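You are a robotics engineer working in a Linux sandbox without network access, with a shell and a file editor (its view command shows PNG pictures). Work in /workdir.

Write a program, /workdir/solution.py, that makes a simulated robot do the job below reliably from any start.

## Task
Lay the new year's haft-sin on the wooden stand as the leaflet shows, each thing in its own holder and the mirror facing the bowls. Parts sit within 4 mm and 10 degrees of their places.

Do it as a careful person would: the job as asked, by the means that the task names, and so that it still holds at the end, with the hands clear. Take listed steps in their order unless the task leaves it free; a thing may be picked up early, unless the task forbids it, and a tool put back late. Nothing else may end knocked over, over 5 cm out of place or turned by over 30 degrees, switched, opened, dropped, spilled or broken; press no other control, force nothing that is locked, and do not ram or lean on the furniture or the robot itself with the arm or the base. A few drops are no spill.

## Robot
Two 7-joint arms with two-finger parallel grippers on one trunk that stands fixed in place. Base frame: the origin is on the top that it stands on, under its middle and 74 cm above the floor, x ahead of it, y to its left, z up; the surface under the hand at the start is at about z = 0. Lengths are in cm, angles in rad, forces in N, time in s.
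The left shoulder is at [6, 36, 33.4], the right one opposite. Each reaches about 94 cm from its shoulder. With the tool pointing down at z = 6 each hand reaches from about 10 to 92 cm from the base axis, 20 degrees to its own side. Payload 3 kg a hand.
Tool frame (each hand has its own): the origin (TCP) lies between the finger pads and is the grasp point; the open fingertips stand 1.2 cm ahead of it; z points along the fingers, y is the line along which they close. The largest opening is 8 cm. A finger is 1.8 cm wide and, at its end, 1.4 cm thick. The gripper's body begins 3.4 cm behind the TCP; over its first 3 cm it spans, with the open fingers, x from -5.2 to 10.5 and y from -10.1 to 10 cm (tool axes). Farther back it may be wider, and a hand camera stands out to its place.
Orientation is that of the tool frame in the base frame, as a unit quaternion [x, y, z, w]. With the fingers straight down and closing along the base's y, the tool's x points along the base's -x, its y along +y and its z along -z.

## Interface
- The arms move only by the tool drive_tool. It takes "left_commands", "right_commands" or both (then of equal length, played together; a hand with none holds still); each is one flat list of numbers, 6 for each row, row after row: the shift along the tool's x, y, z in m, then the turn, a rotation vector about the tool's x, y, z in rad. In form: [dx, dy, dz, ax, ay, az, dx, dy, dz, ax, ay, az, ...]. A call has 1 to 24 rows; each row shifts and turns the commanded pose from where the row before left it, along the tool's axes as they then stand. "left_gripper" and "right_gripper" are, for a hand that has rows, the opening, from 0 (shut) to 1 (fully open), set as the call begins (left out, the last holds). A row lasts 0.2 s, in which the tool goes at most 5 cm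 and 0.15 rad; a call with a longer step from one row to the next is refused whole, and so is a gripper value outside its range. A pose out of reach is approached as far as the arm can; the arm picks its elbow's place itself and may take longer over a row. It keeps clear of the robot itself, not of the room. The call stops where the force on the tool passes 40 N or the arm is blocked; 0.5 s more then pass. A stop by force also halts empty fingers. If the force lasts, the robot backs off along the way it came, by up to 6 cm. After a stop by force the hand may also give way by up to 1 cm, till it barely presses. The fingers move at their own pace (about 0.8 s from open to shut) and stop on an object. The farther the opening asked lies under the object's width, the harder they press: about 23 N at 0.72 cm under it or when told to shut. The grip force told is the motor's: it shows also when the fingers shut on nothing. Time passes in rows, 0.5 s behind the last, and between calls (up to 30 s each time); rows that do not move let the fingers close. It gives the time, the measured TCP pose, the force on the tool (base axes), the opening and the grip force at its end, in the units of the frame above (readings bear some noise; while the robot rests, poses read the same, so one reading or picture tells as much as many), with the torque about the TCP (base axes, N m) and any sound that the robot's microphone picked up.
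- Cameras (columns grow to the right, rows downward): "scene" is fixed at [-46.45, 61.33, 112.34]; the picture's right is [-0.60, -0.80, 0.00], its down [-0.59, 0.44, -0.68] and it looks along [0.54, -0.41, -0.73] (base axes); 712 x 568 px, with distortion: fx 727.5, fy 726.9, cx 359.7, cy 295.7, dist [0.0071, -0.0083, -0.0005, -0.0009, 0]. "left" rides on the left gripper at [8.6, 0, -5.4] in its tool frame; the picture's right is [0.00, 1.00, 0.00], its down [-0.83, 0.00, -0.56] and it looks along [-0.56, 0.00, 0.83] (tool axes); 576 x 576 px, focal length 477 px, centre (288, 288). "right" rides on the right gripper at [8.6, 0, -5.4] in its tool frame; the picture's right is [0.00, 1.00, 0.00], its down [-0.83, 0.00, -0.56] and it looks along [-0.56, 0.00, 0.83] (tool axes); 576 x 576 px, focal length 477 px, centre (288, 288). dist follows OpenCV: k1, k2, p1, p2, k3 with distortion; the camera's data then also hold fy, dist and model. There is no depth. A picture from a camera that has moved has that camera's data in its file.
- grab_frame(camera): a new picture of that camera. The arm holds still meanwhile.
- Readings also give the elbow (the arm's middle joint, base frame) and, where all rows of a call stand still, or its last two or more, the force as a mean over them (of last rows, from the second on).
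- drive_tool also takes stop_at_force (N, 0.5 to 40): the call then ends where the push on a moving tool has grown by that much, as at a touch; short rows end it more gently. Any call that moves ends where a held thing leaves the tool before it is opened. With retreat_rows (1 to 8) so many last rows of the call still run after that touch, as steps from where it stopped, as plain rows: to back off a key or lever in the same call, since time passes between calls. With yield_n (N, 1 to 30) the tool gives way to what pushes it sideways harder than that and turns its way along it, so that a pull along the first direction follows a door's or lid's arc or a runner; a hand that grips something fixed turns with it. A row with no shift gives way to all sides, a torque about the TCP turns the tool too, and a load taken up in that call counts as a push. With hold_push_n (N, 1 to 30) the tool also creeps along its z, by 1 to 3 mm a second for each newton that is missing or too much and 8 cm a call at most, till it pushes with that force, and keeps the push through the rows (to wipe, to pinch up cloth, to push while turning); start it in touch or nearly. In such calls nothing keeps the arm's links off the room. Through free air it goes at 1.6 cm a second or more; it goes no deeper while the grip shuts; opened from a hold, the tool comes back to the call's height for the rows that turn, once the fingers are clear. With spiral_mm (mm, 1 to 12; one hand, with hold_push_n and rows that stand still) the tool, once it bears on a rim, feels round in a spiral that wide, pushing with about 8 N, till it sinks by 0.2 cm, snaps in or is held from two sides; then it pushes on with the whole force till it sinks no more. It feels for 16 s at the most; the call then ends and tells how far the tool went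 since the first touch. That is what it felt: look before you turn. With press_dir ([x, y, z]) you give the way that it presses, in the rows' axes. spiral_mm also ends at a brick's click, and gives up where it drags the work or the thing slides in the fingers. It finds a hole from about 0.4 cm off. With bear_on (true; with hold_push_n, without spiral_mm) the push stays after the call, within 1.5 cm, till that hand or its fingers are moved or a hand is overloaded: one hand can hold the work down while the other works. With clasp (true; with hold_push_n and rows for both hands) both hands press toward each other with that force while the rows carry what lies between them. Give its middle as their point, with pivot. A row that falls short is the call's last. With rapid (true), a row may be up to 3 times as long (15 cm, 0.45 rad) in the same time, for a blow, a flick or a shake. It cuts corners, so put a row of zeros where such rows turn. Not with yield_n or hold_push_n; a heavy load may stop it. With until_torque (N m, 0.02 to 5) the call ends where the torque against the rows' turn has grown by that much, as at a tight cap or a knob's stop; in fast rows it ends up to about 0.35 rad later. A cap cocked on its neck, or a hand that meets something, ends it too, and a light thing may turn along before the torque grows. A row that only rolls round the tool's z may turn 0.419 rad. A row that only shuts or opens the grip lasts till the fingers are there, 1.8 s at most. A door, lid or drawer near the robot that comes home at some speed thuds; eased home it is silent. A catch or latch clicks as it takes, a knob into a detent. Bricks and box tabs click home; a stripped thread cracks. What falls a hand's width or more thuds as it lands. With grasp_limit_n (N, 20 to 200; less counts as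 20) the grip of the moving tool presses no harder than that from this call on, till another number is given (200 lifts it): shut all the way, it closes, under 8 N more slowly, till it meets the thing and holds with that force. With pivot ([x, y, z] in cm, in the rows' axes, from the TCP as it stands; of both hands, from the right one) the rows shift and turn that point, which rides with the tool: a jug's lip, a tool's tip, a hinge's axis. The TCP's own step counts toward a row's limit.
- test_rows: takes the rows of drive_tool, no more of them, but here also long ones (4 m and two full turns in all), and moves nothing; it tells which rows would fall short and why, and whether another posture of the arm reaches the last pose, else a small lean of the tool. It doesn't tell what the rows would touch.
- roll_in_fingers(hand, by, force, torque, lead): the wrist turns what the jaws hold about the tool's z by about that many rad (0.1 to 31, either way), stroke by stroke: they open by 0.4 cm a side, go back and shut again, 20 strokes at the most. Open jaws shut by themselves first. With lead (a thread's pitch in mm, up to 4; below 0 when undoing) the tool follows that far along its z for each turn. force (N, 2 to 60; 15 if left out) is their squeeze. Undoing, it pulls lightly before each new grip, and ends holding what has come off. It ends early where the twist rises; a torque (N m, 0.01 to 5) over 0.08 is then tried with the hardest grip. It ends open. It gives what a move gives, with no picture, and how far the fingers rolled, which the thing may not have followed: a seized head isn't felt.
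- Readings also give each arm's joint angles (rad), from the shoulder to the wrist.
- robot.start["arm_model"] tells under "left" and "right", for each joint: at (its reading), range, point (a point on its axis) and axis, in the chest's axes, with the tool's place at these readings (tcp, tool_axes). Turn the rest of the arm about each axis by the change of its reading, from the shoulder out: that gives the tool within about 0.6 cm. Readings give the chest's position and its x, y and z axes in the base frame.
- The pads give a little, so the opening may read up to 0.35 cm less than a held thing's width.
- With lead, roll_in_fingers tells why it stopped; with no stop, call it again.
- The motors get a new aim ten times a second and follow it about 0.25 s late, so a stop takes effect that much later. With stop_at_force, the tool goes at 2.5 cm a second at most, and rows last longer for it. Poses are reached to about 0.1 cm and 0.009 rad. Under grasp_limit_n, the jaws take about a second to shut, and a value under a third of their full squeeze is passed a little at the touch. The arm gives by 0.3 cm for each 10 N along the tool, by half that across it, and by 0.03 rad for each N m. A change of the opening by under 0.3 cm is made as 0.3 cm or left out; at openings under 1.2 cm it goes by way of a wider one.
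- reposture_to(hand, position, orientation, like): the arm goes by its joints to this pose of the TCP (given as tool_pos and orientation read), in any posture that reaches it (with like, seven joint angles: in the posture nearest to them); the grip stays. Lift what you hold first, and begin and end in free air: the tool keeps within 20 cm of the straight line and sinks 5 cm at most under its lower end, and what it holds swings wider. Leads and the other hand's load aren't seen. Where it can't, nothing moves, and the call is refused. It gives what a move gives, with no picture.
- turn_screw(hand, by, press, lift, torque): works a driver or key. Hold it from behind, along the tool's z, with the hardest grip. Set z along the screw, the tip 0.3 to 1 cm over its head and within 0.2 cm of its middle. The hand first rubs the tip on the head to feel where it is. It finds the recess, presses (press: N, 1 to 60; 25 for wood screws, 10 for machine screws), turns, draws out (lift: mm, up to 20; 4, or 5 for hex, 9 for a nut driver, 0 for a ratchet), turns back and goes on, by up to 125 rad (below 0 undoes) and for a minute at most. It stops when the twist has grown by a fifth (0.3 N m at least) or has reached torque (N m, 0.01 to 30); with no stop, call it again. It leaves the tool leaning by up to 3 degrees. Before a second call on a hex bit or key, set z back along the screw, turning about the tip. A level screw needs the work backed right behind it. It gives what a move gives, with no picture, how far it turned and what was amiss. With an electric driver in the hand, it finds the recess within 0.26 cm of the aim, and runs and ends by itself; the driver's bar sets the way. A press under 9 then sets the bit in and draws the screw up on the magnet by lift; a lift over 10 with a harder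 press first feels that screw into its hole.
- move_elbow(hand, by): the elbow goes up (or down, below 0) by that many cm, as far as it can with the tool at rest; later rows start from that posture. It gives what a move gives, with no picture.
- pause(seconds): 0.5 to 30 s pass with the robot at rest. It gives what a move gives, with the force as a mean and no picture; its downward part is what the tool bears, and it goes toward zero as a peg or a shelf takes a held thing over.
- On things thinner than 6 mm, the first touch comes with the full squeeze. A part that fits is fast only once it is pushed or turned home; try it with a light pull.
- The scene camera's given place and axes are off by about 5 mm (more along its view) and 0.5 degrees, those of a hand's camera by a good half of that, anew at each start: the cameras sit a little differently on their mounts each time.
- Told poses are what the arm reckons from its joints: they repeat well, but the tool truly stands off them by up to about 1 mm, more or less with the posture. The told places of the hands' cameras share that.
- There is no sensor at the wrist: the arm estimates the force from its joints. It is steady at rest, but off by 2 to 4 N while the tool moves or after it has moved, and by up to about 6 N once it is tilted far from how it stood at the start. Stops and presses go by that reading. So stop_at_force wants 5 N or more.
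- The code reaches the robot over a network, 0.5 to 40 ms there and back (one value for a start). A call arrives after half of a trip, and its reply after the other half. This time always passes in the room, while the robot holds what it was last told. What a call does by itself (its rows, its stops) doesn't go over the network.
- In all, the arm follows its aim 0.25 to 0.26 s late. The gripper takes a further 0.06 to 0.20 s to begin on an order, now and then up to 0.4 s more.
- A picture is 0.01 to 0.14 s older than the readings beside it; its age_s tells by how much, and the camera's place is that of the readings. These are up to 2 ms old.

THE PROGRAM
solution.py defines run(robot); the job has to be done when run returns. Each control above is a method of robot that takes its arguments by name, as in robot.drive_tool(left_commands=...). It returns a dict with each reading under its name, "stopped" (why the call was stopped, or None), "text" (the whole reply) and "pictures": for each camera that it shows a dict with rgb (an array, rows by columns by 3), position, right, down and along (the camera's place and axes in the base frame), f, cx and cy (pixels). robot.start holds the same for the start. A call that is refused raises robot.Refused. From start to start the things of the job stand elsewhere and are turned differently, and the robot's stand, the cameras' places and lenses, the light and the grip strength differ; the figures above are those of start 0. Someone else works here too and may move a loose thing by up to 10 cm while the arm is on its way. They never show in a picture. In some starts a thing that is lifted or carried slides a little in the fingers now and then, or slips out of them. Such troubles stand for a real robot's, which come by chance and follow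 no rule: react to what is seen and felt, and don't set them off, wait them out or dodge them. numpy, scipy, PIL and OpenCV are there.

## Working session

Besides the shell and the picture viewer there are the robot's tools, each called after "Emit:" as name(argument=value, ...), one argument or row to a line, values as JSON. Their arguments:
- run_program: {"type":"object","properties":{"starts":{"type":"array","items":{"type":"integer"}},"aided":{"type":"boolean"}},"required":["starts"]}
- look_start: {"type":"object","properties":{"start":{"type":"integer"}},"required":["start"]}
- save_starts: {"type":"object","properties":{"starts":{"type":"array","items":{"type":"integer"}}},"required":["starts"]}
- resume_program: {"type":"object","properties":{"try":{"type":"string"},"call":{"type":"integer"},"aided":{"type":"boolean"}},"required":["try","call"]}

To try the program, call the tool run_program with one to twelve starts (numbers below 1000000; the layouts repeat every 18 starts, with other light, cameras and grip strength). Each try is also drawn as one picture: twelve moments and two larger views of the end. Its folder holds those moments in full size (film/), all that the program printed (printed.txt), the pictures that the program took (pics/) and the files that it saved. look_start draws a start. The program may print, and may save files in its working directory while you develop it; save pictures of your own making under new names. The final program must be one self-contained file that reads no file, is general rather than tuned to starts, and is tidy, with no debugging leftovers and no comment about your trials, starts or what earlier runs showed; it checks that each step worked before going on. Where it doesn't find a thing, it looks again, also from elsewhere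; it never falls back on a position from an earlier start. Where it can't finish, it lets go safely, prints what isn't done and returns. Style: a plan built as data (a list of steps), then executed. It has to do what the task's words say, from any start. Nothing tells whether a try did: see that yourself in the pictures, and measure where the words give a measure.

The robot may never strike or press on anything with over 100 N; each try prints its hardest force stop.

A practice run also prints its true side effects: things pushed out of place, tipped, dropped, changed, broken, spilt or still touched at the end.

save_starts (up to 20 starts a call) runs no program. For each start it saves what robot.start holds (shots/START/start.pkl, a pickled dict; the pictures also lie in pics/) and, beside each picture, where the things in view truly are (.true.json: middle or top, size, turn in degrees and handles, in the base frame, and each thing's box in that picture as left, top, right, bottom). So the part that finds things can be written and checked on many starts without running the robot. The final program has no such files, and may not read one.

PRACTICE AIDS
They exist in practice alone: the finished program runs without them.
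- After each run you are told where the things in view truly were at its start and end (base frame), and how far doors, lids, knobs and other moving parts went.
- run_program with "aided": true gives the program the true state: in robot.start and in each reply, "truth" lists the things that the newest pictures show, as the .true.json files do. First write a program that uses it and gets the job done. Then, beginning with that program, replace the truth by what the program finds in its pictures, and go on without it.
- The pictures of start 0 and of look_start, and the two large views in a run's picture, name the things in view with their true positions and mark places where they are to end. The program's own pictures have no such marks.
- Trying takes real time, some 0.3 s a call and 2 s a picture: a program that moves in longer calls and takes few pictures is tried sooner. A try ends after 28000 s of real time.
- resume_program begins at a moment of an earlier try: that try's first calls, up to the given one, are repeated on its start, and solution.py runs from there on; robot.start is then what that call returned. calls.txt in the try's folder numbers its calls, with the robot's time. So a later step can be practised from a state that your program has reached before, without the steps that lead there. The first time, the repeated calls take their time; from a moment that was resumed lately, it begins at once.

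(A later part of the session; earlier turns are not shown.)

```bash
cd /workdir; cat dev/p7_job.py
```

```text
# ------------------------------------------------------------------------------ doing the job

HOVER = 2.5                        # of a foot over its holder, where both are measured
TOUCH = 6.0                        # N
SEAT_TRIES = [(0, 0), (0, 0), (1, 0), (-1, 0), (0, 1), (0, -1), (2, 0), (-2, 0)]   # across and along the jaws
FAR_SLIDE = (0.8, 0.15, 0.7, 0.04, 0.15, 0.04)         # how far a thing may have slid in the jaws
SAG = 5.0                          # how much lower it may hang once the jaws have caught it again
ATTEMPTS = 14                      # for each step of the plan
IN_PLACE = (0.3, 0.37)             # how far a laid thing may be off: at first, and once it was laid anew
UPRIGHT = 8 * DEG


class Job(Scene):
    """Takes the things to their holders."""

    def __init__(self, robot):
        super().__init__(robot)
        self.attempts, self.layings = Counter(), Counter()

    def goal(self, holder):
        return self.named("stand").frame @ pose((HOLDERS[holder].x, HOLDERS[holder].y, STAND_TOP))

    def undone(self):
        return [step for step in PLAN if all(thing.holder != step["holder"] for thing in self.things)]

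    def line_up(self, thing, goal):
        """Bring a hand over the thing, in a posture from which it can reach the goal; gives its route."""
        for _ in range(4):
            planned = [other.middle for other in self.things]
            for route in varied(plan_routes(self.arms, thing, goal, self.things)):
                self.take_over(route.arm)
                if self.travel(route.arm, route.joints) and route.arm.can_follow(route.path):
                    break
            else:
                return None
            if thing in self.refresh(picture(route.arm)):
                self.lose(thing, thing.middle)
                raise Trouble(f"the {thing.name} is not where it was seen")
            if all(np.linalg.norm(other.middle - was) < 1 for other, was in zip(self.things, planned)):
                return route
        raise Trouble(f"the things round the {thing.name} keep moving")

    def pick(self, route, thing):
        """Grasp the thing; gives its frame in the tool's."""
        arm, hold, yaw = route.arm, route.hold, route.carry[0, 3]
        entry = backed(hold.tool(thing, yaw), ENTRY)
        arm.move([at_height(entry, TRAVEL_HEIGHT), entry], gap=hold.gap)
        seen = remeasured([picture(arm)], thing, self.things, 0.4)
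        if not seen.there:
            self.lose(thing, thing.middle)
            raise Trouble(f"the {thing.name} is not under the hand")
        thing.frame, thing.holder = seen.frame, None
        grasp = hold.tool(thing, yaw)
        arm.move([backed(grasp, ENTRY - 1)])
        if not arm.drive([grasp], stop_at_force=10):
            arm.set_gap(0)
        if not grips(arm, thing):
            self.lose(thing, thing.middle)
            let_go(arm, hold)
            raise Trouble(f"the fingers did not get hold of the {thing.name}")
        return hold.held(thing, arm.tool)

    def watch(self, arm, thing, count):
        """Up to this many views by the other hand of what this one holds, low and along the jaws."""
        watcher = self.other(arm)
        screens = [ball(point, 0.5) for point in moved(arm.tool, HAND_BODY)]
        screens += [ball(*one) for one in zip(arm.chain.balls(arm.joints[None])[1][0], LINK_RADII)]
        outlooks = self.outlooks(watcher, thing.place + 1.5 * UP, (24, 30, 38, 46), (0, 10, 20, 30), screens)
        outlooks.sort(key=lambda one: one.cost - 14 * (one.along @ arm.tool[:3, 1]) ** 2)
        return self.views_from(watcher, outlooks, count, apart=28 * DEG)

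    def sight_in_hand(self, arm, thing, held, goal, watched):
        """Measure the held thing against the stand; gives its frame in the tool's, and the goal.

        The grasp tells its height better than views do, unless both hands' show that it has slid.
        """
        thing.frame = arm.tool @ held
        views = self.watch(arm, thing, watched) if watched else []
        check_grip(arm, thing)
        own = picture(arm)
        tool, shift = own.tool, self.stand_shift(own, goal)
        for view in views:
            view.screens += [part for part in (*own.screens, moved(tool, HAND_BODY))
                             if view.depth(part).min() < view.depth(tool[:3, 3])]
            view.told = shift @ np.linalg.inv(self.stand_shift(view, goal)) @ view.told
        thing.frame = tool @ held
        seen = measured([own, *views], thing, self.things, thing.kind.slide, level(tool))
        seen.frame = shifted(seen.frame, (thing.middle - seen.middle) * UP)
        slid = measured([own, *views], thing, self.things, FAR_SLIDE, level(tool)) if views else seen
        thing.frame = slid.frame if slid.agreed > seen.agreed + 0.25 else seen.frame
        return np.linalg.inv(tool) @ thing.frame, shift @ goal

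    def setting(self, route, thing, held, goal):
        """The tool pose, turned as little as may be, that sets what it holds at the goal.

        Where that is tight the hand goes round the thing, or leaves a stout one askew to settle by itself.
        """
        arm, kind, carried = route.arm, thing.kind, route.arm.tool @ held
        turn = (turn_onto(carried[:3, 2], goal[:3, 2]) if kind.round
                else carried[:3, :3] @ turn_between(carried, goal))
        ways = [(yaw, share) for yaw in (np.arange(-24, 25, 4) * DEG if kind.round else [0])
                for share in ((1, 0.5, 0) if kind.stout else [1])]
        tools = np.array([pose(turn=yaw * UP) @ pose(turn=share * turn) @ arm.tool for yaw, share in ways])
        tools = shifted(tools, goal[:3, 3] - (tools @ held)[:, :3, 3])
        solids = [TABLE] + [solid for other in self.things if other is not thing for solid in other.solids()]
        postures, reached = arm.chain.follow(np.tile(arm.joints, (len(tools), 1)), tools[:, None])
        links, angle = arm.chain.room(postures[:, 0], [], WALL, solids)[1], np.linalg.norm(turn)
        costs = (squeeze(hand_room(tools, route.hold.gap, solids), 0, 0.8) + squeeze(links, 0, 2)
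                 + 9 * ~reached + [4 * abs(yaw) + 25 * (1 - share) * angle for yaw, share in ways])
        if costs.min() == np.inf:
            raise Trouble(f"the hand has no room to set the {thing.name} down as it holds it")
        return tools[np.argmin(costs)]

    def seat(self, route, thing, grasped, holder):
        """Lower the thing into the holder; where it does not go in, lift it, look again and try anew."""
        arm, kind, rim = route.arm, thing.kind, HOLDERS[holder].top - STAND_TOP
        held, seen = grasped, self.goal(holder)
        for tried, aside in enumerate(SEAT_TRIES):
            arm.move([shifted(self.setting(route, thing, held, seen), (rim + HOVER) * UP)], stride=2.0)
            watched = min(kind.watched + tried, 2)
            held, seen = self.sight_in_hand(arm, thing, grasped, self.goal(holder), watched)
            aim = shifted(seen, kind.leeway * level(arm.tool)[:3, :2] @ aside)
            arm.move([shifted(self.setting(route, thing, held, aim), (rim + HOVER - 0.5) * UP)], stride=0.8)
            seated = insert(arm, shifted(arm.tool, aim[:3, 3] - (arm.tool @ held)[:3, 3]), rim, kind.footed)
            check_grip(arm, thing)
            thing.frame = arm.tool @ held
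            if seated:
                return
            arm.move([shifted(arm.tool, UP)])
        raise Trouble(f"the {thing.name} does not go down into its place")

    def bring(self, route, thing, holder=None):
        """Take the thing into the holder, or else to the table; after trouble put back what is held."""
        arm, way = route.arm, tool_pose(route.carry)
        held = self.pick(route, thing)
        grasp, origin = arm.tool, thing.frame
        try:
            arm.move([at_height(grasp, way[0, 2, 3])], stride=1.5)
            check_grip(arm, thing)
            arm.move(way, stride=3.0, swing=0.1)
            check_grip(arm, thing)
            if holder:
                self.seat(route, thing, held, holder)
            else:
                set_down(arm, [], route.release)
                check_grip(arm, thing)
                thing.frame = route.release @ held
        except Trouble:
            arm.call("pause", seconds=1)
            self.take_over(arm)
            if arm.gap > 0.3:
                nearest = np.argmin(np.linalg.norm(way[:, :2, 3] - arm.tool[:2, 3], axis=1))
                back = shifted(way[nearest::-1], SAG * UP)
                set_down(arm, [at_height(arm.tool, back[0, 2, 3]), *back], grasp)
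                thing.frame = origin
                let_go(arm, route.hold)
            else:
                self.lose(thing, arm.tool[:3, 3])
            raise
        self.take_over(arm)
        if lies(origin) and not holder:
            self.lose(thing, thing.middle)
        let_go(arm, route.hold)

    def sits(self, thing, holder, views, spread):
        """Whether the views, each set right by the stand, show the thing in the holder."""
        if not views:
            return False
        goal = self.goal(holder)
        for view in views:
            view.told = np.linalg.inv(self.stand_shift(view, goal)) @ view.told
        thing.frame, wanted = goal, replace(thing, frame=goal).middle
        seen = measured(views, thing, self.things, spread, pose(wanted))
        thing.frame, thing.quality = faced(views, seen), seen.quality
        off = thing.middle - wanted
        return (seen.there and max(np.hypot(*off[:2]), abs(off[2])) < IN_PLACE[self.layings[holder] > 1]
                and np.linalg.norm(turn_between(goal, thing.frame)) < UPRIGHT)

    def check(self, thing, holder, views):
        """Whether the thing sits in the holder; where the views leave a doubt, look round it."""
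        thing.frame = self.goal(holder)
        laid = (self.sits(thing, holder, views, (0.3, 0.3, 0, 0.03, 0.03, 0)) and thing.quality > 0.8
                or self.sits(thing, holder, self.look_round(thing.middle, 3), (0.6, 0.6, 0.5, 0.12, 0.12, 0)))
        thing.holder = holder if laid else None
        return laid

    def make_way(self, thing, goal):
        """Set the thing, or one that stands in its way, down where that frees a route to the goal."""
        for mover, spot in islice(detours(self.arms, thing, goal, self.things), 4):
            route = self.line_up(mover, spot)
            if route:
                return self.bring(route, mover)
        self.lose(thing, thing.middle)
        raise Trouble(f"no arm can bring the {thing.name} to its place")

    def attempt(self, name, holder):
        """Try once to get a thing of this kind into the holder, or to clear the way for that."""
        self.find_lost()
        goal = self.goal(holder)
        thing = min((thing for thing in self.things if thing.name == name and not thing.holder),
                    key=lambda thing: np.linalg.norm(thing.place - goal[:3, 3]) - 1e3 * lies(thing.frame))
        if np.linalg.norm(thing.place - goal[:3, 3]) < IN_PLACE[1] and tilt(thing.frame) < UPRIGHT:
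            found = thing.frame
            if self.check(thing, holder, []):
                return
            thing.frame = found
        route = None if toppled(thing) else self.line_up(thing, goal)
        if not route:
            return self.make_way(thing, goal)
        self.bring(route, thing, holder)
        self.layings[holder] += 1
        if not self.check(thing, holder, [picture(route.arm)]):
            self.lose(thing, goal[:3, 3])

    def inspect(self):
        """Look over the whole stand, and strike out what no longer sits in its holder."""
        views = self.review_stand(4)
        self.find_lost()
        for thing in [thing for thing in self.things if thing.holder]:
            showing = [view for view in views if view.shows(thing, self.things) > 0.5]
            if not self.check(thing, thing.holder, showing):
                self.lose(thing, thing.middle)

    def execute(self):
        """Work at the first step of the plan that isn't done; inspect after trouble and at the end."""
        while self.undone():
            step = self.undone()[0]
            self.attempts[step["holder"]] += 1
            if self.attempts[step["holder"]] > ATTEMPTS:
                raise DeadEnd(f"the {step['thing']} does not come to sit in the {step['holder']}")
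            try:
                self.attempt(step["thing"], step["holder"])
            except Trouble:
                self.inspect()
            else:
                if not self.undone():
                    self.inspect()


def level(tool):
    """A level frame at the TCP, with y along the jaws."""
    return pose(tool[:3, 3], np.arctan2(-tool[0, 1], tool[1, 1]) * UP)


def grips(arm, thing):
    widest = thing.kind.width + (1.3 if thing.kind.cradled and lies(thing.frame) else 0.4)
    return 0.88 * thing.kind.width < arm.gap < widest


def check_grip(arm, thing):
    if not grips(arm, thing):
        raise Trouble(f"the {thing.name} has slipped in the fingers or out of them")


def insert(arm, tool, rim, footed):
    """Lower the hand gently to a pose; tells whether its load came to stand there and not on the rim."""
    def height():
        return (arm.tool[2, 3] - tool[2, 3]) / rim

    touched = (arm.drive([shifted(tool, (rim + 0.3) * UP)], stride=0.4, stop_at_force=TOUCH)
               or arm.drive([shifted(tool, -0.8 * UP)], stride=(rim + 1.3) / 23, stop_at_force=TOUCH))
    if touched and footed and 0.3 < height() < 1.2:
        sank = arm.drive([arm.tool], hold_push_n=3, spiral_mm=5, press_dir=(-UP @ tool[:3, :3]).tolist())
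        return height() < (0.55 if sank else 0.3)
    return touched and height() < 0.3


def set_down(arm, way, tool):
    """Take the hand along a way to just over a pose, and lower it till what it holds touches."""
    arm.drive([*way, shifted(tool, (SAG + 1) * UP)], stride=2.0, swing=0.1)
    arm.drive([at_height(arm.tool, tool[2, 3] - 1)], stride=0.2, stop_at_force=TOUCH)


def let_go(arm, hold):
    """Open the fingers a little, so that the thing settles between them, then wide, and draw them back."""
    arm.set_gap(arm.gap + 0.47)
    arm.set_gap(hold.gap)
    arm.move([backed(arm.tool, ENTRY)], stride=1.0)


def run(robot):
    job = Job(robot)
    try:
        job.survey()
        job.execute()
    except (Trouble, DeadEnd) as reason:
        print(f"Stopped: {reason}.")
    for arm in job.arms:
        job.travel(arm, PARKED)
    for step in job.undone():
        print(f"Not done: step {step['step']}, the {step['thing']} into the {step['holder']}.")
```

```bash
cd /workdir; cat dev/p5_route.py
```

```text
# ------------------------------------------------------------------------------ planning a transfer

TRAVEL_HEIGHT = 30.0               # of the empty hand, over everything on the table
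ENTRY = 6.0                        # the last stretch to a grasp goes along the fingers
PLAY, TIGHT_PLAY = 1.5, 0.9        # how much wider than a thing the jaws open: upright, fallen
HAND_ROOM, LINK_ROOM, CARRY_ROOM = 0.35, 1.0, 1.8      # the least clearances
CARRY_HEIGHT = 6.0                 # the least for a load, so that it passes over a stray bowl
CARRY_STEPS = 10
LEAN_COST = 4.0                    # for each rad of lean
ALL_YAWS = np.arange(-180, 180, 4) * DEG
TIGHT_ROOM = 0.12                  # the hand's least clearance at a fallen thing
RIGHTING_LEANS = np.arange(-76, 45, 5) * DEG           # at which a fallen thing may be taken up
SHIFTING_LEANS = np.arange(-50, 31, 10) * DEG          # the same, to shift it as it lies
SETTING_LEANS = (-56 * DEG, 36 * DEG)                  # between which it may be set down askew
SQUARE, OBLIQUE = 0.22, 0.55       # sines of how far the jaws may be off square to it: to turn it, to shift it


@dataclass
class Hold:
    """One way to have a thing in the fingers."""
    cost: float
    yaws: tuple                    # those that the hand may have at the thing, and at its goal
    leans: tuple                   # likewise; a change stands a fallen thing up
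    grip: float                    # the height on the thing at which the jaws take it
    gap: float                     # their opening before and after
    lift: float = 0.0              # how far the TCP stays over that point
    room: float = HAND_ROOM

    def tool(self, thing, yaw):
        """The tool's pose at the thing, with the jaws square to a mirror or a fallen candle."""
        if not thing.kind.stout and (lies(thing.frame) or not thing.kind.round):
            square = azimuth(thing.frame) if thing.kind.round else heading(thing.frame) + np.pi / 2
            yaw += wrapped(2 * (square - yaw)) / 2
        point = thing.place + self.grip * thing.frame[:3, 2] + self.lift * UP
        return backed(tool_pose([*point, yaw, self.leans[0]]), thing.kind.short)

    def held(self, thing, tool):
        """The thing's frame in the tool's, once the jaws have centred it and, if they can, set it square."""
        held = np.linalg.inv(tool) @ thing.frame
        grip = held[:3, 3] + self.grip * held[:3, 2]
        if not thing.kind.cradled:
            held = pose(turn=turn_onto(held[:3, 2], held[:3, 2] * (1, 0, 1))) @ held
        return shifted(held, grip * (1, 0, 1) - held[:3, 3] - self.grip * held[:3, 2])


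@dataclass
class Route:
    """How one arm takes a thing from where it stands to its goal."""
    arm: Arm
    hold: Hold
    joints: np.ndarray             # the posture over the thing
    carry: np.ndarray              # stances from over the thing to over the goal
    release: np.ndarray            # the tool's pose at the goal
    path: np.ndarray               # all the tool's poses, from over the thing to clear of the goal
    cost: float


def backed(tool, by):
    return shifted(tool, -by * tool[..., :3, 2])


def at_height(tool, z):
    return shifted(tool, np.multiply.outer(z - tool[..., 2, 3], UP))


def way_out(tool):
    """Poses (..., n, 4, 4) that take an open hand from a grasp to the travel height."""
    entry = backed(tool, ENTRY)
    heights = np.linspace(entry[..., 2, 3], TRAVEL_HEIGHT, 4)
    return np.stack([backed(tool, ENTRY / 2), *[at_height(entry, z) for z in heights]], -3)


def skyline(solids):
    """For each cell of the table's map, the height that keeps clear of the solids."""
    rows, columns = (corner + CELL * np.arange(count) for corner, count in zip(MAP_CORNER, MAP_CELLS))
    heights = np.full(MAP_CELLS, CARRY_HEIGHT)
    for solid in solids:
        centre, size = solid.frame[:3, 3], np.linalg.norm(solid.span) + solid.grown + CARRY_ROOM
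        near = np.ix_(np.abs(rows - centre[0]) < size, np.abs(columns - centre[1]) < size)
        top = centre[2] + np.abs(solid.frame[2, :3]) @ solid.span + solid.grown
        if 0 < top and 2 * centre[2] - top < TRAVEL_HEIGHT:
            over = solid.distance(grid(rows[near[0]], columns[near[1]], centre[2:])) < CARRY_ROOM
            heights[near] = np.maximum(heights[near], (top + CARRY_ROOM) * over.reshape(heights[near].shape))
    return heights


def carries(arm, starts, ends, load, heights):
    """The lowest level ways between stances, round the arm's foot or nearer to it."""
    foot = complex(*arm.chain.shoulder[:2])
    first, last = (stances[:, 0] + 1j * stances[:, 1] - foot for stances in (starts, ends))
    part = np.linspace(0, 1, 3 * CARRY_STEPS + 1)[:, None]
    straight = first + part * (last - first)
    arc = (abs(first) + part * (abs(last) - abs(first))) * np.exp(
        1j * (np.angle(first) + part * (np.angle(last) - np.angle(first))))
    ways = []
    for bulge in (arc, straight, straight * (1 - part * (1 - part))):
        way = np.swapaxes(starts + part[..., None] * (ends - starts), 0, 1)
        way[..., 0], way[..., 1], way[..., 2] = (bulge.T + foot).real, (bulge.T + foot).imag, 0
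        points = moved(tool_pose(way), load)
        cells = np.rint((points[..., :2] - MAP_CORNER) / CELL).astype(int).clip(0, np.array(MAP_CELLS) - 1)
        needed = (heights[cells[..., 0], cells[..., 1]] - points[..., 2]).max((1, 2))
        way[..., 2] = np.maximum(needed, np.maximum(starts[:, 2], ends[:, 2]) + 3)[:, None]
        ways.append(way[:, ::3])
    ways = np.array(ways)
    return ways[np.argmin(ways[:, :, 0, 2] + np.arange(3)[:, None], 0), np.arange(len(starts))]


def squeeze(room, least, ample):
    """What it costs to have only this much room: nothing if it is ample, endless under the least."""
    return np.where(room < least, np.inf, 3 * np.clip((ample - room) / (ample - least), 0, 1) ** 2)


def crowding(own, world):
    """What an arm's tight room costs; the robot guards its own parts, so there it may be tried."""
    return squeeze(own, -1.0, 5) + 6 * np.maximum(0, LINK_ROOM - own) + squeeze(world, LINK_ROOM, 5)


def hand_room(tools, gap, solids):
    """The room that the open hand has at these poses and on its way to them."""
    return np.min([clearance(moved(backed(tools, by), hand_points(gap)), solids)
                   for by in np.linspace(0, ENTRY, 3)], 0)


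def roomy_stances(hold, end, point, anchor, solids):
    """Stances at one end of a route that put the tool's anchor at a point, and what their tightness costs.

    The best yaw of each sector is kept; right at the robot's trunk, where few will do, all are.
    """
    stances = np.array([(0, 0, 0, yaw, hold.leans[end]) for yaw in hold.yaws[end]])
    stances[:, :3] = point - tool_pose(stances)[:, :3, :3] @ anchor
    room = hand_room(tool_pose(stances), hold.gap, solids)
    sectors = np.array_split(np.arange(len(stances)), min(18 if point[0] > 10 else 90, len(stances)))
    best = [sector[np.argmax(room[sector])] for sector in sectors if room[sector].max() > hold.room]
    return stances[best], squeeze(room[best], hold.room, 1.6)


def footholds(arm, tools, solids):
    """Postures that reach these poses and can rise from them: the pose's index, the way up, the cost."""
    index, q = arm.chain.postures(tools)
    rising, rises = arm.chain.follow(q, way_out(tools[index]))
    rising = np.concatenate([q[:, None], rising], 1)
    costs = (2 * arm.chain.strain(rising) + crowding(*arm.chain.room(rising, *solids))).max(1, initial=0)
    good = rises & (costs < np.inf)
    return index[good], rising[good], costs[good]


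def routes_with(arm, hold, picks, places, load, solids, heights):
    """The routes that one arm has between roomy stances."""
    ends = []
    for stances, tightness in (picks, places):
        index, rising, costs = footholds(arm, tool_pose(stances), solids)
        if not len(index):
            return []
        ends.append((stances[index], rising, costs + tightness[index]))
    (picks, pick_q, pick_cost), (places, place_q, place_cost) = ends
    apart = np.abs(pick_q[:, None, 0] - place_q[:, 0]).sum(2)
    costs = hold.cost + pick_cost[:, None] + place_cost + 0.3 * apart
    order = np.argsort(costs, None)
    for batch in range(0, min(len(order), 240), 40):
        i, j = np.tile(np.unravel_index(order[batch:batch + 40], costs.shape), 2)
        starts, ends = picks[i], places[j]
        turn = wrapped(ends[:, 3] - starts[:, 3])
        ends[:, 3] = starts[:, 3] + turn - 2 * np.pi * np.sign(turn) * (np.arange(len(i)) >= len(i) / 2)
        carry = carries(arm, starts, ends, load, heights)
        grasp, release = tool_pose(starts)[:, None], tool_pose(ends)[:, None]
        onward = np.concatenate([tool_pose(carry), release, way_out(release[:, 0])], 1)
        q, arrives = arm.chain.follow(pick_q[i, 0], onward)
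        good = np.flatnonzero(arrives & (carry[:, 0, 2] < TRAVEL_HEIGHT + 5))
        totals = (costs[i, j][good] + 0.15 * carry[good, 0, 2] + 2 * arm.chain.strain(q[good]).max(1)
                  + crowding(*arm.chain.room(q[good], *solids)).max(1))
        path = np.concatenate([way_out(grasp[:, 0])[:, -4::-1], grasp, onward[:, :-3], onward[:, -1:]], 1)
        found = [Route(arm, hold, pick_q[i[k], -1], carry[k], release[k, 0], path[k], total)
                 for k, total in zip(good, totals) if total < np.inf]
        if found:
            return found
    return []


def lean_cost(lean):
    return LEAN_COST * (abs(lean) + max(lean, 0))


def upright_holds(thing, goal):
    """The ways to hold a thing that stands."""
    kind = thing.kind
    sides = [(ALL_YAWS, ALL_YAWS)] if kind.round else [
        [[heading(frame) + half] for frame in (thing.frame, goal)] for half in (np.pi / 2, -np.pi / 2)]
    return [Hold(lean_cost((lean - kind.leans[0]) * DEG), yaws, (lean * DEG,) * 2,
                 kind.grip, kind.width + PLAY) for lean in kind.leans for yaws in sides]


def toppled(thing):
    """Whether a stout thing lies so far over that it has to be stood up before it is laid."""
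    return thing.kind.stout and tilt(thing.frame) > 35 * DEG


def allowed_askew(thing, goal):
    """How far short of its goal's tilt a fallen thing may be let go, and be nearer to standing for it."""
    if lies(goal) or not toppled(thing):
        return 0.0
    if thing.kind.cradled:
        return tilt(thing.frame) - 30 * DEG
    return 100 * DEG if tilt(thing.frame) > 120 * DEG else thing.kind.steady * DEG


def fallen_holds(thing, goal, solids):
    """The ways to hold a fallen thing and to turn it as its goal is, or nearly so."""
    kind, axis, found = thing.kind, thing.frame[:3, 2], []
    slack = allowed_askew(thing, goal)
    slant, leans = SQUARE, RIGHTING_LEANS
    if lies(goal) and kind.stout:
        slant, leans = 1.0 if kind.cradled else OBLIQUE, SHIFTING_LEANS
    for side in np.arange(0, 360, 12 if kind.stout else 180) * DEG:
        yaw = azimuth(thing.frame) + side
        along, across = pose(turn=-yaw * UP)[:2, :3] @ axis
        turn = np.arctan2(along, axis[2]) * (1 - tilt(goal) / tilt(thing.frame))
        yaws = [yaw], [azimuth(goal) + side] if lies(goal) else ALL_YAWS
        width = np.ptp(kind.hull @ (np.sqrt(1 - across ** 2), 0, across)) if kind.cradled else kind.width
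        for lean, grip in product(leans, kind.grips) if abs(across) <= slant else ():
            wanted = wrapped(lean + turn)
            last = np.clip(wanted, *SETTING_LEANS) if slack else wanted
            askew = abs(wanted - last)
            if askew > slack or not -95 * DEG < last < 60 * DEG:
                continue
            cost = ((lean_cost(lean) + lean_cost(last)) / 2 + 8 * abs(across)
                    + 12 * askew + 5 * (askew > 10 * DEG) * kind.footed)
            hold = Hold(cost, yaws, (lean, last), grip, width + TIGHT_PLAY, room=TIGHT_ROOM)
            lifts = np.arange(0, 0.8, 0.1)
            tools = shifted(np.tile(hold.tool(thing, yaw), (len(lifts), 1, 1)), lifts[:, None] * UP)
            room = hand_room(tools, hold.gap, solids)
            fits = ((room > TIGHT_ROOM) & (kind.short + lifts * np.cos(lean) < 0.9)
                    & (clearance(moved(tools, finger_points(kind.width)), solids) > 0)
                    & (clearance(moved(tools, HAND_BODY), thing.solids()) > 0))
            if fits.any():
                best = np.argmin(np.where(fits, 2 * lifts + squeeze(room, TIGHT_ROOM, 0.5), np.inf))
                found.append(replace(hold, cost=cost + 2 * lifts[best], lift=lifts[best]))
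    return found


def plan_routes(arms, thing, goal, things):
    """The ways to bring the thing to the goal, the best first."""
    kind, routes, served = thing.kind, [], 0
    low = [TABLE] + [solid for other in things if other is not thing for solid in other.solids()]
    standing = WALL + MAST + low
    if clearance(moved(goal, kind.hull), [solid for other in things if other.kind.grip and other is not thing
                                          for solid in other.solids()]) < 0:
        return []
    heights = skyline(standing + [replace(solid, grown=-1.5) for arm in arms for solid in arm.chain.foot])
    solids = {arm: (MAST + idle.chain.solids(PARKED), WALL, low) for arm, idle in zip(arms, arms[::-1])}
    if lies(thing.frame):
        holds = fallen_holds(thing, goal, standing)
        tools = np.array([hold.tool(thing, hold.yaws[0][0]) for hold in holds]).reshape(-1, 4, 4)
        holds = [holds[i] for i in {i for arm in arms for i in footholds(arm, tools, solids[arm])[0]}]
    else:
        thing = replace(thing, frame=pose(thing.place, heading(thing.frame) * UP))
        holds = upright_holds(thing, goal)
    for hold in sorted(holds, key=lambda hold: hold.cost):
        if served == 8 or any(route.cost < 5 + hold.cost for route in routes):
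            break
        grasp = hold.tool(thing, hold.yaws[0][0])
        held, release = hold.held(thing, grasp), tool_pose([0, 0, 0, 0, hold.leans[1]])
        spot, under = (np.r_[(frame @ pose(hold.grip * UP))[:2, 3], kind.lowest(frame)]
                       for frame in (goal, release @ held))
        picks = roomy_stances(hold, 0, thing.place, (thing.place - grasp[:3, 3]) @ grasp[:3, :3], standing)
        places = roomy_stances(hold, 1, spot, under @ release[:3, :3], standing)
        load = np.vstack([hand_points(kind.width)[::2], *[solid.at(held).filling() for solid in kind.solids]])
        found = [route for arm in arms if len(picks[0]) and len(places[0])
                 for route in routes_with(arm, hold, picks, places, load, solids[arm], heights)]
        routes, served = routes + found, served + bool(found)
    return sorted(routes, key=lambda route: route.cost)


def varied(routes, count=6):
    """The best routes of which no two are alike."""
    chosen = []
    for route in routes:
        if all(route.arm is not other.arm or np.abs(route.joints - other.joints).max() > 0.6
               or abs(route.carry[-1, 3] - other.carry[-1, 3]) > 0.8 for other in chosen):
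            chosen.append(route)
    return chosen[:count]


def free_spots(arms, thing, things):
    """Places on the table with room all round for the thing, those handy for both arms first."""
    spots = grid(np.arange(12, 64, 3), np.arange(-57, 58, 3), [0])
    solids = WALL + MAST + [solid for arm in arms for solid in arm.chain.foot]
    solids += [solid for other in things if other is not thing for solid in other.solids()]
    room = clearance(spots[:, None] + 1.5 * UP, solids, enough=12.0)
    reach = np.array([np.linalg.norm(spots[:, :2] - arm.chain.shoulder[:2], axis=1) for arm in arms])
    chosen = []
    for i in np.argsort(np.square((reach - 48) / 12).sum(0) - room):
        if room[i] > 5 and all(np.linalg.norm(spots[i] - spot) > 9 for spot in [thing.place, *chosen]):
            chosen.append(spots[i])
    return chosen[:8]


def next_goals(arms, thing, goal, things):
    """Where a thing may go next on its way to the goal: a toppled bowl is stood on the table first."""
    if toppled(thing) and thing.kind.footed:
        return [pose(spot) for spot in free_spots(arms, thing, things)]
    return [goal]


def asides(arms, thing, things):
    """Poses for a thing on free spots: upright, or else lying, with its top towards the robot first."""
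    spots = free_spots(arms, thing, things)
    if thing.kind.stout and not toppled(thing):
        return [pose(spot) for spot in spots]
    lying = pose(turn=(0, tilt(thing.frame) if thing.kind.stout else np.pi / 2, 0)) @ pose(-thing.kind.middle)
    lying = shifted(lying, -thing.kind.lowest(lying) * UP)
    return [pose(spot, turn * DEG * UP) @ lying for turn in (180, 120, 240, 60, 300) for spot in spots[:4]]


def detours(arms, thing, goal, things):
    """Moves, of the thing or of one in its way, that bring it nearer to a route to the goal."""
    def can_go_on(thing, things, shifting):
        goals = next_goals(arms, thing, goal, things)[:2]
        goals += asides(arms, thing, things)[:10:3] if shifting and lies(thing.frame) else []
        return any(plan_routes(arms, thing, one, things) for one in goals)

    def remoteness(other):
        apart = min(np.linalg.norm(other.middle - place) for place in (thing.middle, goal[:3, 3]))
        return apart + 15 * bool(other.holder)

    for spot in next_goals(arms, thing, goal, things) if toppled(thing) else ():
        if plan_routes(arms, thing, spot, things):
            yield thing, spot
    movers = [other for other in things if other.kind.stout or other.kind.grip and lies(other.frame)]
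    for mover in sorted(movers, key=remoteness)[:5]:
        without, misses = [other for other in things if other is not mover], 0
        for spot in asides(arms, mover, things) if mover is thing or can_go_on(thing, without, True) else ():
            after = replace(mover, frame=spot)
            if misses < 8 and can_go_on(after if mover is thing else thing, [*without, after], mover is not thing):
                if plan_routes(arms, mover, spot, things):
                    yield mover, spot
                misses += 1
```

```bash
cd /workdir; sed -n 1,447p dev/p1_shapes.py
```

```text
"""Lay the haft-sin on its wooden stand, step by step as the leaflet shows.

The hand cameras find everything and are calibrated on the stand's rings. For each thing a
planner picks the arm and the slant of the hand that keep clear of the rest. The thing is
measured again before the grasp, in the fingers over its holder, and after it is let go.

Lengths are in cm and angles in rad; poses are 4 x 4 matrices in the base frame.
"""
from collections import Counter
from dataclasses import dataclass, replace
from itertools import islice, product

import cv2
import numpy as np
from scipy.spatial.transform import Rotation

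# ------------------------------------------------------------------------------ the plan

PLAN = [
    {"step": 2, "thing": "mirror", "holder": "slot"},
    {"step": 3, "thing": "candle", "holder": "left socket"},
    {"step": 3, "thing": "candle", "holder": "right socket"},
    {"step": 4, "thing": "wheatgrass", "holder": "back middle ring"},
    {"step": 5, "thing": "apple", "holder": "back right ring"},
    {"step": 5, "thing": "garlic", "holder": "back left ring"},
    {"step": 6, "thing": "yellow egg", "holder": "right cup"},
    {"step": 6, "thing": "blue egg", "holder": "left cup"},
    {"step": 7, "thing": "samanu", "holder": "second front ring"},
    {"step": 7, "thing": "sumac", "holder": "first front ring"},
    {"step": 8, "thing": "vinegar", "holder": "fifth front ring"},
    {"step": 8, "thing": "oleaster", "holder": "fourth front ring"},
    {"step": 8, "thing": "coins", "holder": "third front ring"},
]

# ------------------------------------------------------------------------------ geometry

UP = np.array([0.0, 0.0, 1.0])
DEG = np.pi / 180


def pose(place=(0, 0, 0), turn=(0, 0, 0)):
    """The pose with this origin, turned by a rotation vector."""
    out = np.eye(4)
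    out[:3, :3] = cv2.Rodrigues(np.array(turn, float))[0]
    out[:3, 3] = place
    return out


def moved(frame, points):
    """Points of one frame, or of a stack of frames, in the frame above."""
    return points @ np.swapaxes(frame[..., :3, :3], -1, -2) + frame[..., None, :3, 3]


def shifted(frame, by):
    out = frame.copy()
    out[..., :3, 3] += by
    return out


def heading(frame):
    return np.arctan2(frame[1, 0], frame[0, 0])


def tilt(frame):
    return np.arccos(np.clip(frame[2, 2], -1, 1))


def azimuth(frame):
    """The way that a frame is tilted."""
    return np.arctan2(frame[1, 2], frame[0, 2])


def lies(frame):
    return tilt(frame) > 12 * DEG


def unit(vectors):
    return vectors / np.linalg.norm(vectors, axis=-1, keepdims=True)


def wrapped(angle):
    return (angle + np.pi) % (2 * np.pi) - np.pi


def turn_between(a, b):
    """The rotation vector, in the axes of pose a, that takes it to pose b."""
    return Rotation.from_matrix(a[:3, :3].T @ b[:3, :3]).as_rotvec()


def turn_onto(a, b):
    """The least rotation vector that takes direction a to direction b."""
    axis = np.cross(a, b)
    return axis * np.arctan2(np.linalg.norm(axis), a @ b) / max(np.linalg.norm(axis), 1e-9)


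def tool_pose(stance):
    """Tool poses with level jaws for stances (x, y, z, yaw, lean).

    At no lean the fingers point down; a lean over zero lowers the camera's side.
    """
    stance = np.asarray(stance, float)
    cy, sy = np.cos(stance[..., 3]), np.sin(stance[..., 3])
    cl, sl = np.cos(stance[..., 4]), np.sin(stance[..., 4])
    out = np.zeros(stance.shape[:-1] + (4, 4))
    out[..., :3, 0] = np.stack([-cl * cy, -cl * sy, -sl], -1)
    out[..., :3, 1] = np.stack([-sy, cy, 0 * cy], -1)
    out[..., :3, 2] = np.stack([sl * cy, sl * sy, -cl], -1)
    out[..., :3, 3] = stance[..., :3]
    out[..., 3, 3] = 1
    return out


def grid(xs, ys, zs):
    return np.stack(np.meshgrid(xs, ys, zs, indexing="ij"), -1).reshape(-1, 3).astype(float)


def circle(radius, z, centre=(0, 0), count=48):
    angle = np.linspace(0, 2 * np.pi, count, endpoint=False)
    return np.c_[centre[0] + radius * np.cos(angle), centre[1] + radius * np.sin(angle),
                 np.full(count, z)]


def lathe(profile, count=48):
    """Points on a turned shape, from its (radius, height) profile."""
    return np.vstack([circle(radius, z, count=count) for radius, z in profile])


def surface(profile, count=14):
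    """Points on a turned shape and the normals there; its profile runs from the foot out and up."""
    along = unit(np.gradient(np.array(profile, float), axis=0))
    return lathe(profile, count), lathe(along[:, ::-1] * (1, -1), count)


def directions(count):
    """Unit vectors, spread evenly."""
    z, angle = np.linspace(0.999, -0.999, count), 2.4 * np.arange(count)
    return np.c_[np.sqrt(1 - z * z) * np.cos(angle), np.sqrt(1 - z * z) * np.sin(angle), z]


@dataclass
class Solid:
    """A box or a cylinder about its z axis, given by half sizes, grown by a rounding."""
    frame: np.ndarray
    half: tuple
    round: bool = False
    grown: float = 0.0

    @property
    def span(self):
        """The half sizes of the box round it."""
        return np.array((self.half[0], *self.half) if self.round else self.half)

    def at(self, frame):
        return replace(self, frame=frame @ self.frame)

    def distance(self, points):
        local = np.abs((points - self.frame[:3, 3]) @ self.frame[:3, :3])
        if self.round:
            local = np.stack([np.hypot(local[..., 0], local[..., 1]), local[..., 2]], -1)
        out = local - self.half
        outside = np.sqrt(np.square(np.maximum(out, 0)).sum(-1))
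        return outside + np.minimum(out.max(-1), 0) - self.grown

    def filling(self):
        """Points about 2 cm apart that fill it."""
        points = grid(*[np.linspace(-size, size, int(size) + 2) for size in self.span])
        if self.round:
            points[:, :2] /= np.maximum(1, np.hypot(points[:, :1], points[:, 1:2]) / self.half[0])
        return moved(self.frame, points)


def box(x, y, z):
    spans = np.array([x, y, z], float)
    return Solid(pose(spans.mean(1)), tuple(np.ptp(spans, axis=1) / 2))


def post(radius, z, centre=(0, 0)):
    return Solid(pose((*centre, np.mean(z))), (radius, (z[1] - z[0]) / 2), round=True)


def ball(centre, radius):
    return Solid(pose(centre), (0, 0, 0), grown=radius)


def clearance(points, solids, radii=0.0, enough=6.0):
    """The least distance from the solids for each set of points (..., n, 3)."""
    least = np.full(points.shape[:-2], enough)
    low, high = points.reshape(-1, 3).min(0, initial=1e3), points.reshape(-1, 3).max(0, initial=-1e3)
    middle, reach = (low + high) / 2, np.linalg.norm(high - low) / 2 + np.max(radii) + enough
    for solid in solids:
        if solid.distance(middle) < reach:
            least = np.minimum(least, (solid.distance(points) - radii).min(-1))
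    return least


# ------------------------------------------------------------------------------ the things

@dataclass
class Holder:
    """A holder in the stand's frame: x towards the mirror's edge, y to the left."""
    x: float
    y: float
    top: float
    outer: float = 1.96
    inner: float = 1.68


STAND_TOP = 1.8
HOLDERS = {
    "slot": Holder(8.0, 0.0, 3.6, outer=0, inner=0),
    "left socket": Holder(7.6, 11.5, 4.2, 1.36, 1.0),
    "right socket": Holder(7.6, -11.5, 4.2, 1.36, 1.0),
    "left cup": Holder(1.8, 16.5, 3.2, 2.36, 1.92),
    "back left ring": Holder(1.3, 8.5, 2.6),
    "back middle ring": Holder(1.0, 0.0, 2.6),
    "back right ring": Holder(1.3, -8.5, 2.8, 2.96, 2.53),
    "right cup": Holder(1.8, -16.5, 3.2, 2.36, 1.92),
    "first front ring": Holder(-5.7, 16.0, 2.6),
    "second front ring": Holder(-6.4, 8.0, 2.6),
    "third front ring": Holder(-6.8, 0.0, 2.6),
    "fourth front ring": Holder(-6.4, -8.0, 2.6),
    "fifth front ring": Holder(-5.7, -16.0, 2.6),
}


def holder_outlines(holder):
    if holder.outer:
        return [circle(r, holder.top, (holder.x, holder.y)) for r in (holder.outer, holder.inner)]
    return [grid([holder.x - a, holder.x + a], [-b, b], [holder.top])
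            for a, b in ((1.15, 3.83), (0.45, 3.03))]


def board_edge(inset, z):
    corners = circle(3.1 - inset, z, count=32)
    return corners + np.copysign((7.09, 17.39, 0), corners)


def holder_solid(holder):
    if holder.outer:
        return post(holder.outer, (0, holder.top), (holder.x, holder.y))
    return box((holder.x - 1.2, holder.x + 1.2), (-3.9, 3.9), (0, holder.top))


COLOURS = {                        # hue and its leeway (degrees), saturation, brightness (logs)
    "wine": (-16, 10, (0.45, 0.98), (-2.0, -0.2)),
    "red": (-3, 7, (0.7, 1.5), (-2.0, 0.0)),
    "scarlet": (22, 15, (0.45, 1.1), (-1.6, 0.2)),
    "rust": (37, 16, (0.42, 1.2), (-2.2, 0.0)),
    "brown": (20, 30, (0.1, 0.5), (-2.4, -0.5)),
    "plum": (0, 22, (0.1, 0.35), (-2.0, -0.5)),
    "wood": (45, 18, (0.17, 0.62), (-1.9, 0.2)),
    "brass": (66, 16, (0.45, 1.1), (-1.8, 0.6)),
    "gold": (80, 13, (0.55, 1.6), (-1.6, 0.6)),
    "straw": (88, 14, (0.17, 0.52), (-1.3, 0.6)),
    "green": (123, 17, (0.4, 1.2), (-2.6, -0.4)),
    "ivory": (-35, 65, (0.025, 0.16), (-0.7, 0.9)),
    "turquoise": (186, 9, (0.4, 1.6), (-2.2, 0.2)),
    "blue": (-117, 14, (0.3, 1.1), (-1.6, 0.2)),
    "pale": (0, 180, (0.0, 0.14), (-0.75, 1.0)),
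}


@dataclass
class Kind:
    """What is known of a kind of thing, in its own frame with the origin under its foot."""
    outlines: list                 # convex point sets whose outlines show as edges
    solids: list                   # what the hand has to keep clear of
    marks: dict                    # for each colour, points that show it
    skin: dict = None              # for each colour, points and normals all over it
    rough: tuple = (0.0, 1.0)      # how much the brightness may change from mark to mark
    vivid: float = 2.2             # how much more a change of hue counts as an edge than a shadow
    crisp: float = 0.7             # the share of its outline that a good picture shows as an edge
    heap: list = ()                # convex point sets that hide some of the outlines
    tenon: list = ()               # an outline that shows only while it is lifted or lies
    bands: list = ()               # edges round it: radius, height and the normal's slope in degrees
    grip: float = 0.0              # height at which the jaws take it; 0 if it isn't to be moved
    grips: tuple = ()              # the same, to choose from, once it has fallen
    width: float = 0.0             # its width there
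    short: float = 0.0             # how far the TCP stays behind that point
    slide: tuple = (0.3, 0.1, 0, 0, 0, 0)        # how far it may come to sit off in the jaws
    leeway: float = 0.15           # how far it may be off and still go into its holder
    leans: tuple = (0, -12, -24, -36, -48, -60, 24, 36)     # leans of the hand worth trying, in degrees
    steady: float = 0.0            # the tilt in degrees from which it settles upright on the table
    round: bool = True             # whether it is the same from all sides
    footed: bool = False           # whether it has a foot that can be felt round into its ring
    watched: bool = False          # whether it takes the other hand's camera to see how it is held
    count: int = 1
    floor: float = 0.0             # the height of its top, if other things may stand on it

    def __post_init__(self):
        self.hull = np.vstack([*self.outlines, *self.heap, *self.tenon])
        self.middle = self.hull[:, 2].max() / 2 * UP
        self.stout = self.width > 4
        self.cradled = self.stout and not self.footed      # stays at any tilt in the jaws and in its ring

    def lowest(self, frame):
        return moved(frame, self.hull)[:, 2].min()


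FOOT = [(1.46, 0.05), (1.46, 1.0)]
BOWL = [(1.7, 1.1), (2.33, 1.6), (2.7, 2.2), (2.78, 2.9), (2.8, 3.65)]
EGG = [(0.2, 0.0), (0.62, 0.08), (1.18, 0.35), (1.63, 0.77), (1.93, 1.27), (2.1, 1.84), (2.15, 2.4),
       (2.11, 2.96), (1.98, 3.54), (1.76, 4.16), (1.47, 4.65), (1.06, 5.06), (0.57, 5.32), (0.2, 5.42)]
EGG_BANDS = [(1.88, 1.15, -25), (1.97, 1.37, -22), (1.86, 3.88, 22), (1.75, 4.15, 28)]
APPLE = [(0.92, 0.03), (1.45, 0.3), (1.92, 0.68), (2.33, 1.25), (2.61, 1.9), (2.77, 2.6), (2.81, 3.3),
         (2.6, 4.05), (2.15, 4.72), (1.6, 5.02), (1.1, 5.14)]
CANDLE = [(0.82, 0.08), (0.885, 0.15), (0.885, 8.56), (0.27, 11.15)]
MIRROR = np.array([(x * face, y * side, z) for face in (1, -1) for side in (1, -1) for x, y, z in (
    (0.33, 5.14, 2.34), (0.33, 5.14, 11.31), (0.33, 3.99, 13.56), (0.33, 0.0, 16.6),
    (0.38, 5.08, 2.4), (0.38, 5.08, 11.29), (0.38, 3.95, 13.52), (0.38, 0.0, 16.53))])
MIRROR_FRAME = np.array([(0, side * y, z) for side in (1, -1) for y, z in (
    (4.9, 4), (4.9, 6), (4.9, 8), (4.9, 10), (4.6, 12), (3.7, 13.3), (2.4, 14.3), (1.2, 15.2))])
LEAFLET_FACE = pose(turn=(0, 28 * DEG, 0))


def disc(radius, z):
    return np.vstack([circle(radius * part, z, count=count)
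                      for part, count in ((0.3, 6), (0.65, 12), (1.0, 18))])


def printed(ys, zs):
    return moved(LEAFLET_FACE, grid([0], ys, zs))


def bowl(marks, heap, **more):
    glaze = surface([(0.7, 0), (1.35, 0), (1.5, 0.4), *BOWL[1:-1], (2.8, 3.35)])
    filling = surface([heap[0], np.mean(heap, 0), heap[-1], (heap[-1][0] / 2, heap[-1][1])])
    usual = {"grip": 3.4, "grips": (2.9, 2.3), "width": 5.6, "slide": (0.3, 0.1, 0, 0, 0.06, 0),
             "steady": 25, "footed": True}
    return Kind([lathe(BOWL)], [post(2.8, (0, 3.6)), post(heap[0][0], (0, heap[-1][1]))], marks,
                {"turquoise": glaze, next(iter(marks)): filling}, heap=[lathe(heap, 12)], tenon=[lathe(FOOT)],
                bands=[(2.8, 3.64, 90), (2.6, 3.66, 90), (*FOOT[0], -90)], **{**usual, **more})


def egg(colour, **more):
    return Kind([lathe(EGG)], [post(2.15, (0, 4.3)), post(1.5, (0, 5.5))], {colour: disc(1.0, 4.5)},
                {colour: surface(EGG)}, bands=EGG_BANDS, grip=2.6, grips=(2.4,), short=0.45,
                width=4.3, slide=(0.3, 0.1, 0, 0, 0.06, 0), **more)


KINDS = {
    "sumac": bowl({"wine": disc(2.0, 3.7)}, [(1.9, 3.7), (0.5, 4.5)]),
    "samanu": bowl({"brown": disc(2.0, 3.5)}, [(1.9, 3.5), (0.5, 3.9)]),
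    "coins": bowl({"gold": disc(2.0, 3.7)}, [(1.9, 3.6), (1.0, 4.1)], rough=(0.09, 1)),
    "oleaster": bowl({"rust": disc(2.0, 3.8)}, [(2.0, 3.9), (1.0, 4.7)], rough=(0.17, 1)),
    "vinegar": bowl({"straw": disc(2.0, 3.1)}, [(1.5, 3.1), (1.5, 3.2)], rough=(0, 0.1)),
    "garlic": bowl({"ivory": disc(1.5, 4.2), "dark": circle(2.35, 3.5, count=24)},
                   [(1.9, 3.9), (0.3, 5.7)]),
    "wheatgrass": bowl({"green": disc(1.9, 8.0)}, [(2.1, 4.2), (2.4, 8.8)],
                       crisp=0.5, grip=3.2, short=0.5, slide=(0.3, 0.1, 0.2, 0.02, 0.06, 0),
                       leans=(-62, -58), steady=12, watched=True),
    "yellow egg": egg("gold", rough=(0, 0.17)),
    "blue egg": egg("blue"),
    "apple": Kind([lathe(APPLE)], [post(2.85, (0, 4.4)), post(2.0, (0, 5.2))],
                  {"scarlet": disc(2.2, 3.2)}, {"scarlet": surface(APPLE)}, rough=(0, 0.17),
                  grip=2.8, grips=(2.9,), width=5.6),
    "candle": Kind([lathe(CANDLE, 24)], [post(0.9, (0, 9.5)), post(0.5, (0, 11))],
                   {"red": lathe([(0.5, z) for z in (4, 6, 8, 10)], 6)},
                   {"red": surface([(0.885, z) for z in np.linspace(0.2, 8.5, 8)] + [(0.6, 9.7), (0.3, 11)])},
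                   grip=8.0, grips=(7.5, 6, 4.5, 3, 1.5), width=1.8,
                   slide=(0.1, 0.05, 0.15, 0.02, 0.05, 0), leeway=0.1, count=2),
    "mirror": Kind([MIRROR],
                   [box((-0.4, 0.4), (-y, y), (0, z)) for y, z in ((5.2, 12.5), (4, 14.7), (2, 16.6))],
                   {"brass": MIRROR_FRAME + 0.8 * UP},
                   tenon=[grid([-0.36, 0.36], [-2.93, 2.93], [0.12, 2.34])],
                   grip=14.2, width=0.8, slide=(0.2, 0.05, 0.15, 0.015, 0.02, 0.02), leeway=0.1,
                   round=False, watched=True, leans=(0, -12)),
    "stand": Kind([np.vstack([board_edge(0, 0.08), board_edge(0, 1.7), board_edge(0.1, STAND_TOP)]),
                   *[points for holder in HOLDERS.values() for points in holder_outlines(holder)]],
                  [box((-10.2, 10.2), (-20.5, 20.5), (0, STAND_TOP))]
                  + [holder_solid(holder) for holder in HOLDERS.values()],
                  {"wood": grid([-9, -2.5, 4.5, 9], np.linspace(-18, 18, 10), [STAND_TOP]),
                   "pale": np.vstack([grid([-12, 12], np.linspace(-18, 18, 7), [0]),
                                      grid(np.linspace(-8, 8, 5), [-22.5, 22.5], [0])])},
                  vivid=1.0, round=False, floor=STAND_TOP),
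    "leaflet": Kind([printed([-21, 21], [0.6, 31]), printed([-20, 20], [10.2, 19]),
                     printed([-16.8, -3.3], [1.7, 8.6])],
                    [box((0.53 * z - 2.3, 20), (-21.5, 21.5), (0, z)) for z in range(3, 28, 3)],
                    {"wood": np.vstack([printed([-17.5, -12.5, -7.5, 3, 7, 13, 17], [12, 21]),
                                        printed([-16, -13, -10, -7, -4], [7.3]),
                                        printed([-14, -11, -8, -6, 7, 9], [2.5])]),
                     "pale": np.vstack([printed([-18.5, -1.5, 2.5, 18], [2.5, 7.3]),
                                        printed([2, 8, 12, 18], [25.5]), printed([-9, 1, 11], [16])])},
                    vivid=1.0, round=False),
    "rack": Kind([grid([-3.5, 3.5], [-8.5, 8.5], [0, 0.8])],
                 [box((-3.5, 3.5), (-8.5, 8.5), (0, 0.8)), box((0.5, 3.1), (-4, 4), (0, 2.8)),
                  *[post(1.55, (0, 2.8), (-1.3, y)) for y in (-6.5, 6.5)]],
                 {"wood": grid([-2.8, -0.5, 2.8], np.linspace(-7.8, 7.8, 8), [0.8]),
                  "red": grid([-1.3], [-6.5, 6.5], [5, 7, 9]), "brass": MIRROR_FRAME + (1.8, 0, 0.8)},
                 round=False, floor=0.8),
    "egg rest": Kind([grid([-3, 3], [-7, 7], [0, 0.6])]
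                     + [circle(radius, 1.9, (0, y)) for radius in (2.5, 1.95) for y in (-3.8, 3.8)],
                     [box((-3, 3), (-7, 7), (0, 0.6)), *[post(2.5, (0, 1.9), (0, y)) for y in (-3.8, 3.8)]],
                     {"wood": grid([-2.3, 2.3], np.linspace(-6.3, 6.3, 7), [0.6]),
                      "pale": np.vstack([grid([-4.5, 4.5], [-5, 0, 5], [0]),
                                         grid([-1.5, 1.5], [-8.5, 8.5], [0])])},
                     round=False, floor=0.6),
}

TABLE = box((-200, 200), (-200, 200), (-50, 0))
WALL = [box((77.5, 200), (-200, 200), (-50, 200)),      # the wall behind the table
        box((72, 200), (-200, 200), (42, 200))]         # its window ledge
MAST = [post(5.5, (0, 7)), box((-10, 7.6), (-3, 3), (0, 12)),       # the robot's trunk, which leans back
        post(2.5, (0, 90)).at(pose((1.85, 0, 0), (0, -12.3 * DEG, 0))), box((-30, 0), (-12, 12), (85, 110))]


HINT, FOUND, SURE = 0.2, 0.4, 0.55     # a sighting's quality: worth a closer look, enough, in no doubt


@dataclass(eq=False)
class Thing:
    name: str
    frame: np.ndarray
    quality: float = 0.0           # how well the pictures that placed it bear it out, 0 to 1
    agreed: float = 0.0            # the share of its outline that lay on edges there
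    holder: str = None             # the holder that it has been put in

    @property
    def kind(self):
        return KINDS[self.name]

    @property
    def place(self):
        return self.frame[:3, 3]

    @property
    def middle(self):
        return self.place + self.frame[:3, :3] @ self.kind.middle

    @property
    def there(self):
        """Whether a look for it where it was showed it; in a shadow its outline alone will do."""
        return self.quality > FOUND or self.agreed > 0.65

    def solids(self):
        return [solid.at(self.frame) for solid in self.kind.solids]


class Trouble(Exception):
    """A step did not go as it should; it is worth another attempt."""


class DeadEnd(Exception):
    """The job can't be finished."""
```

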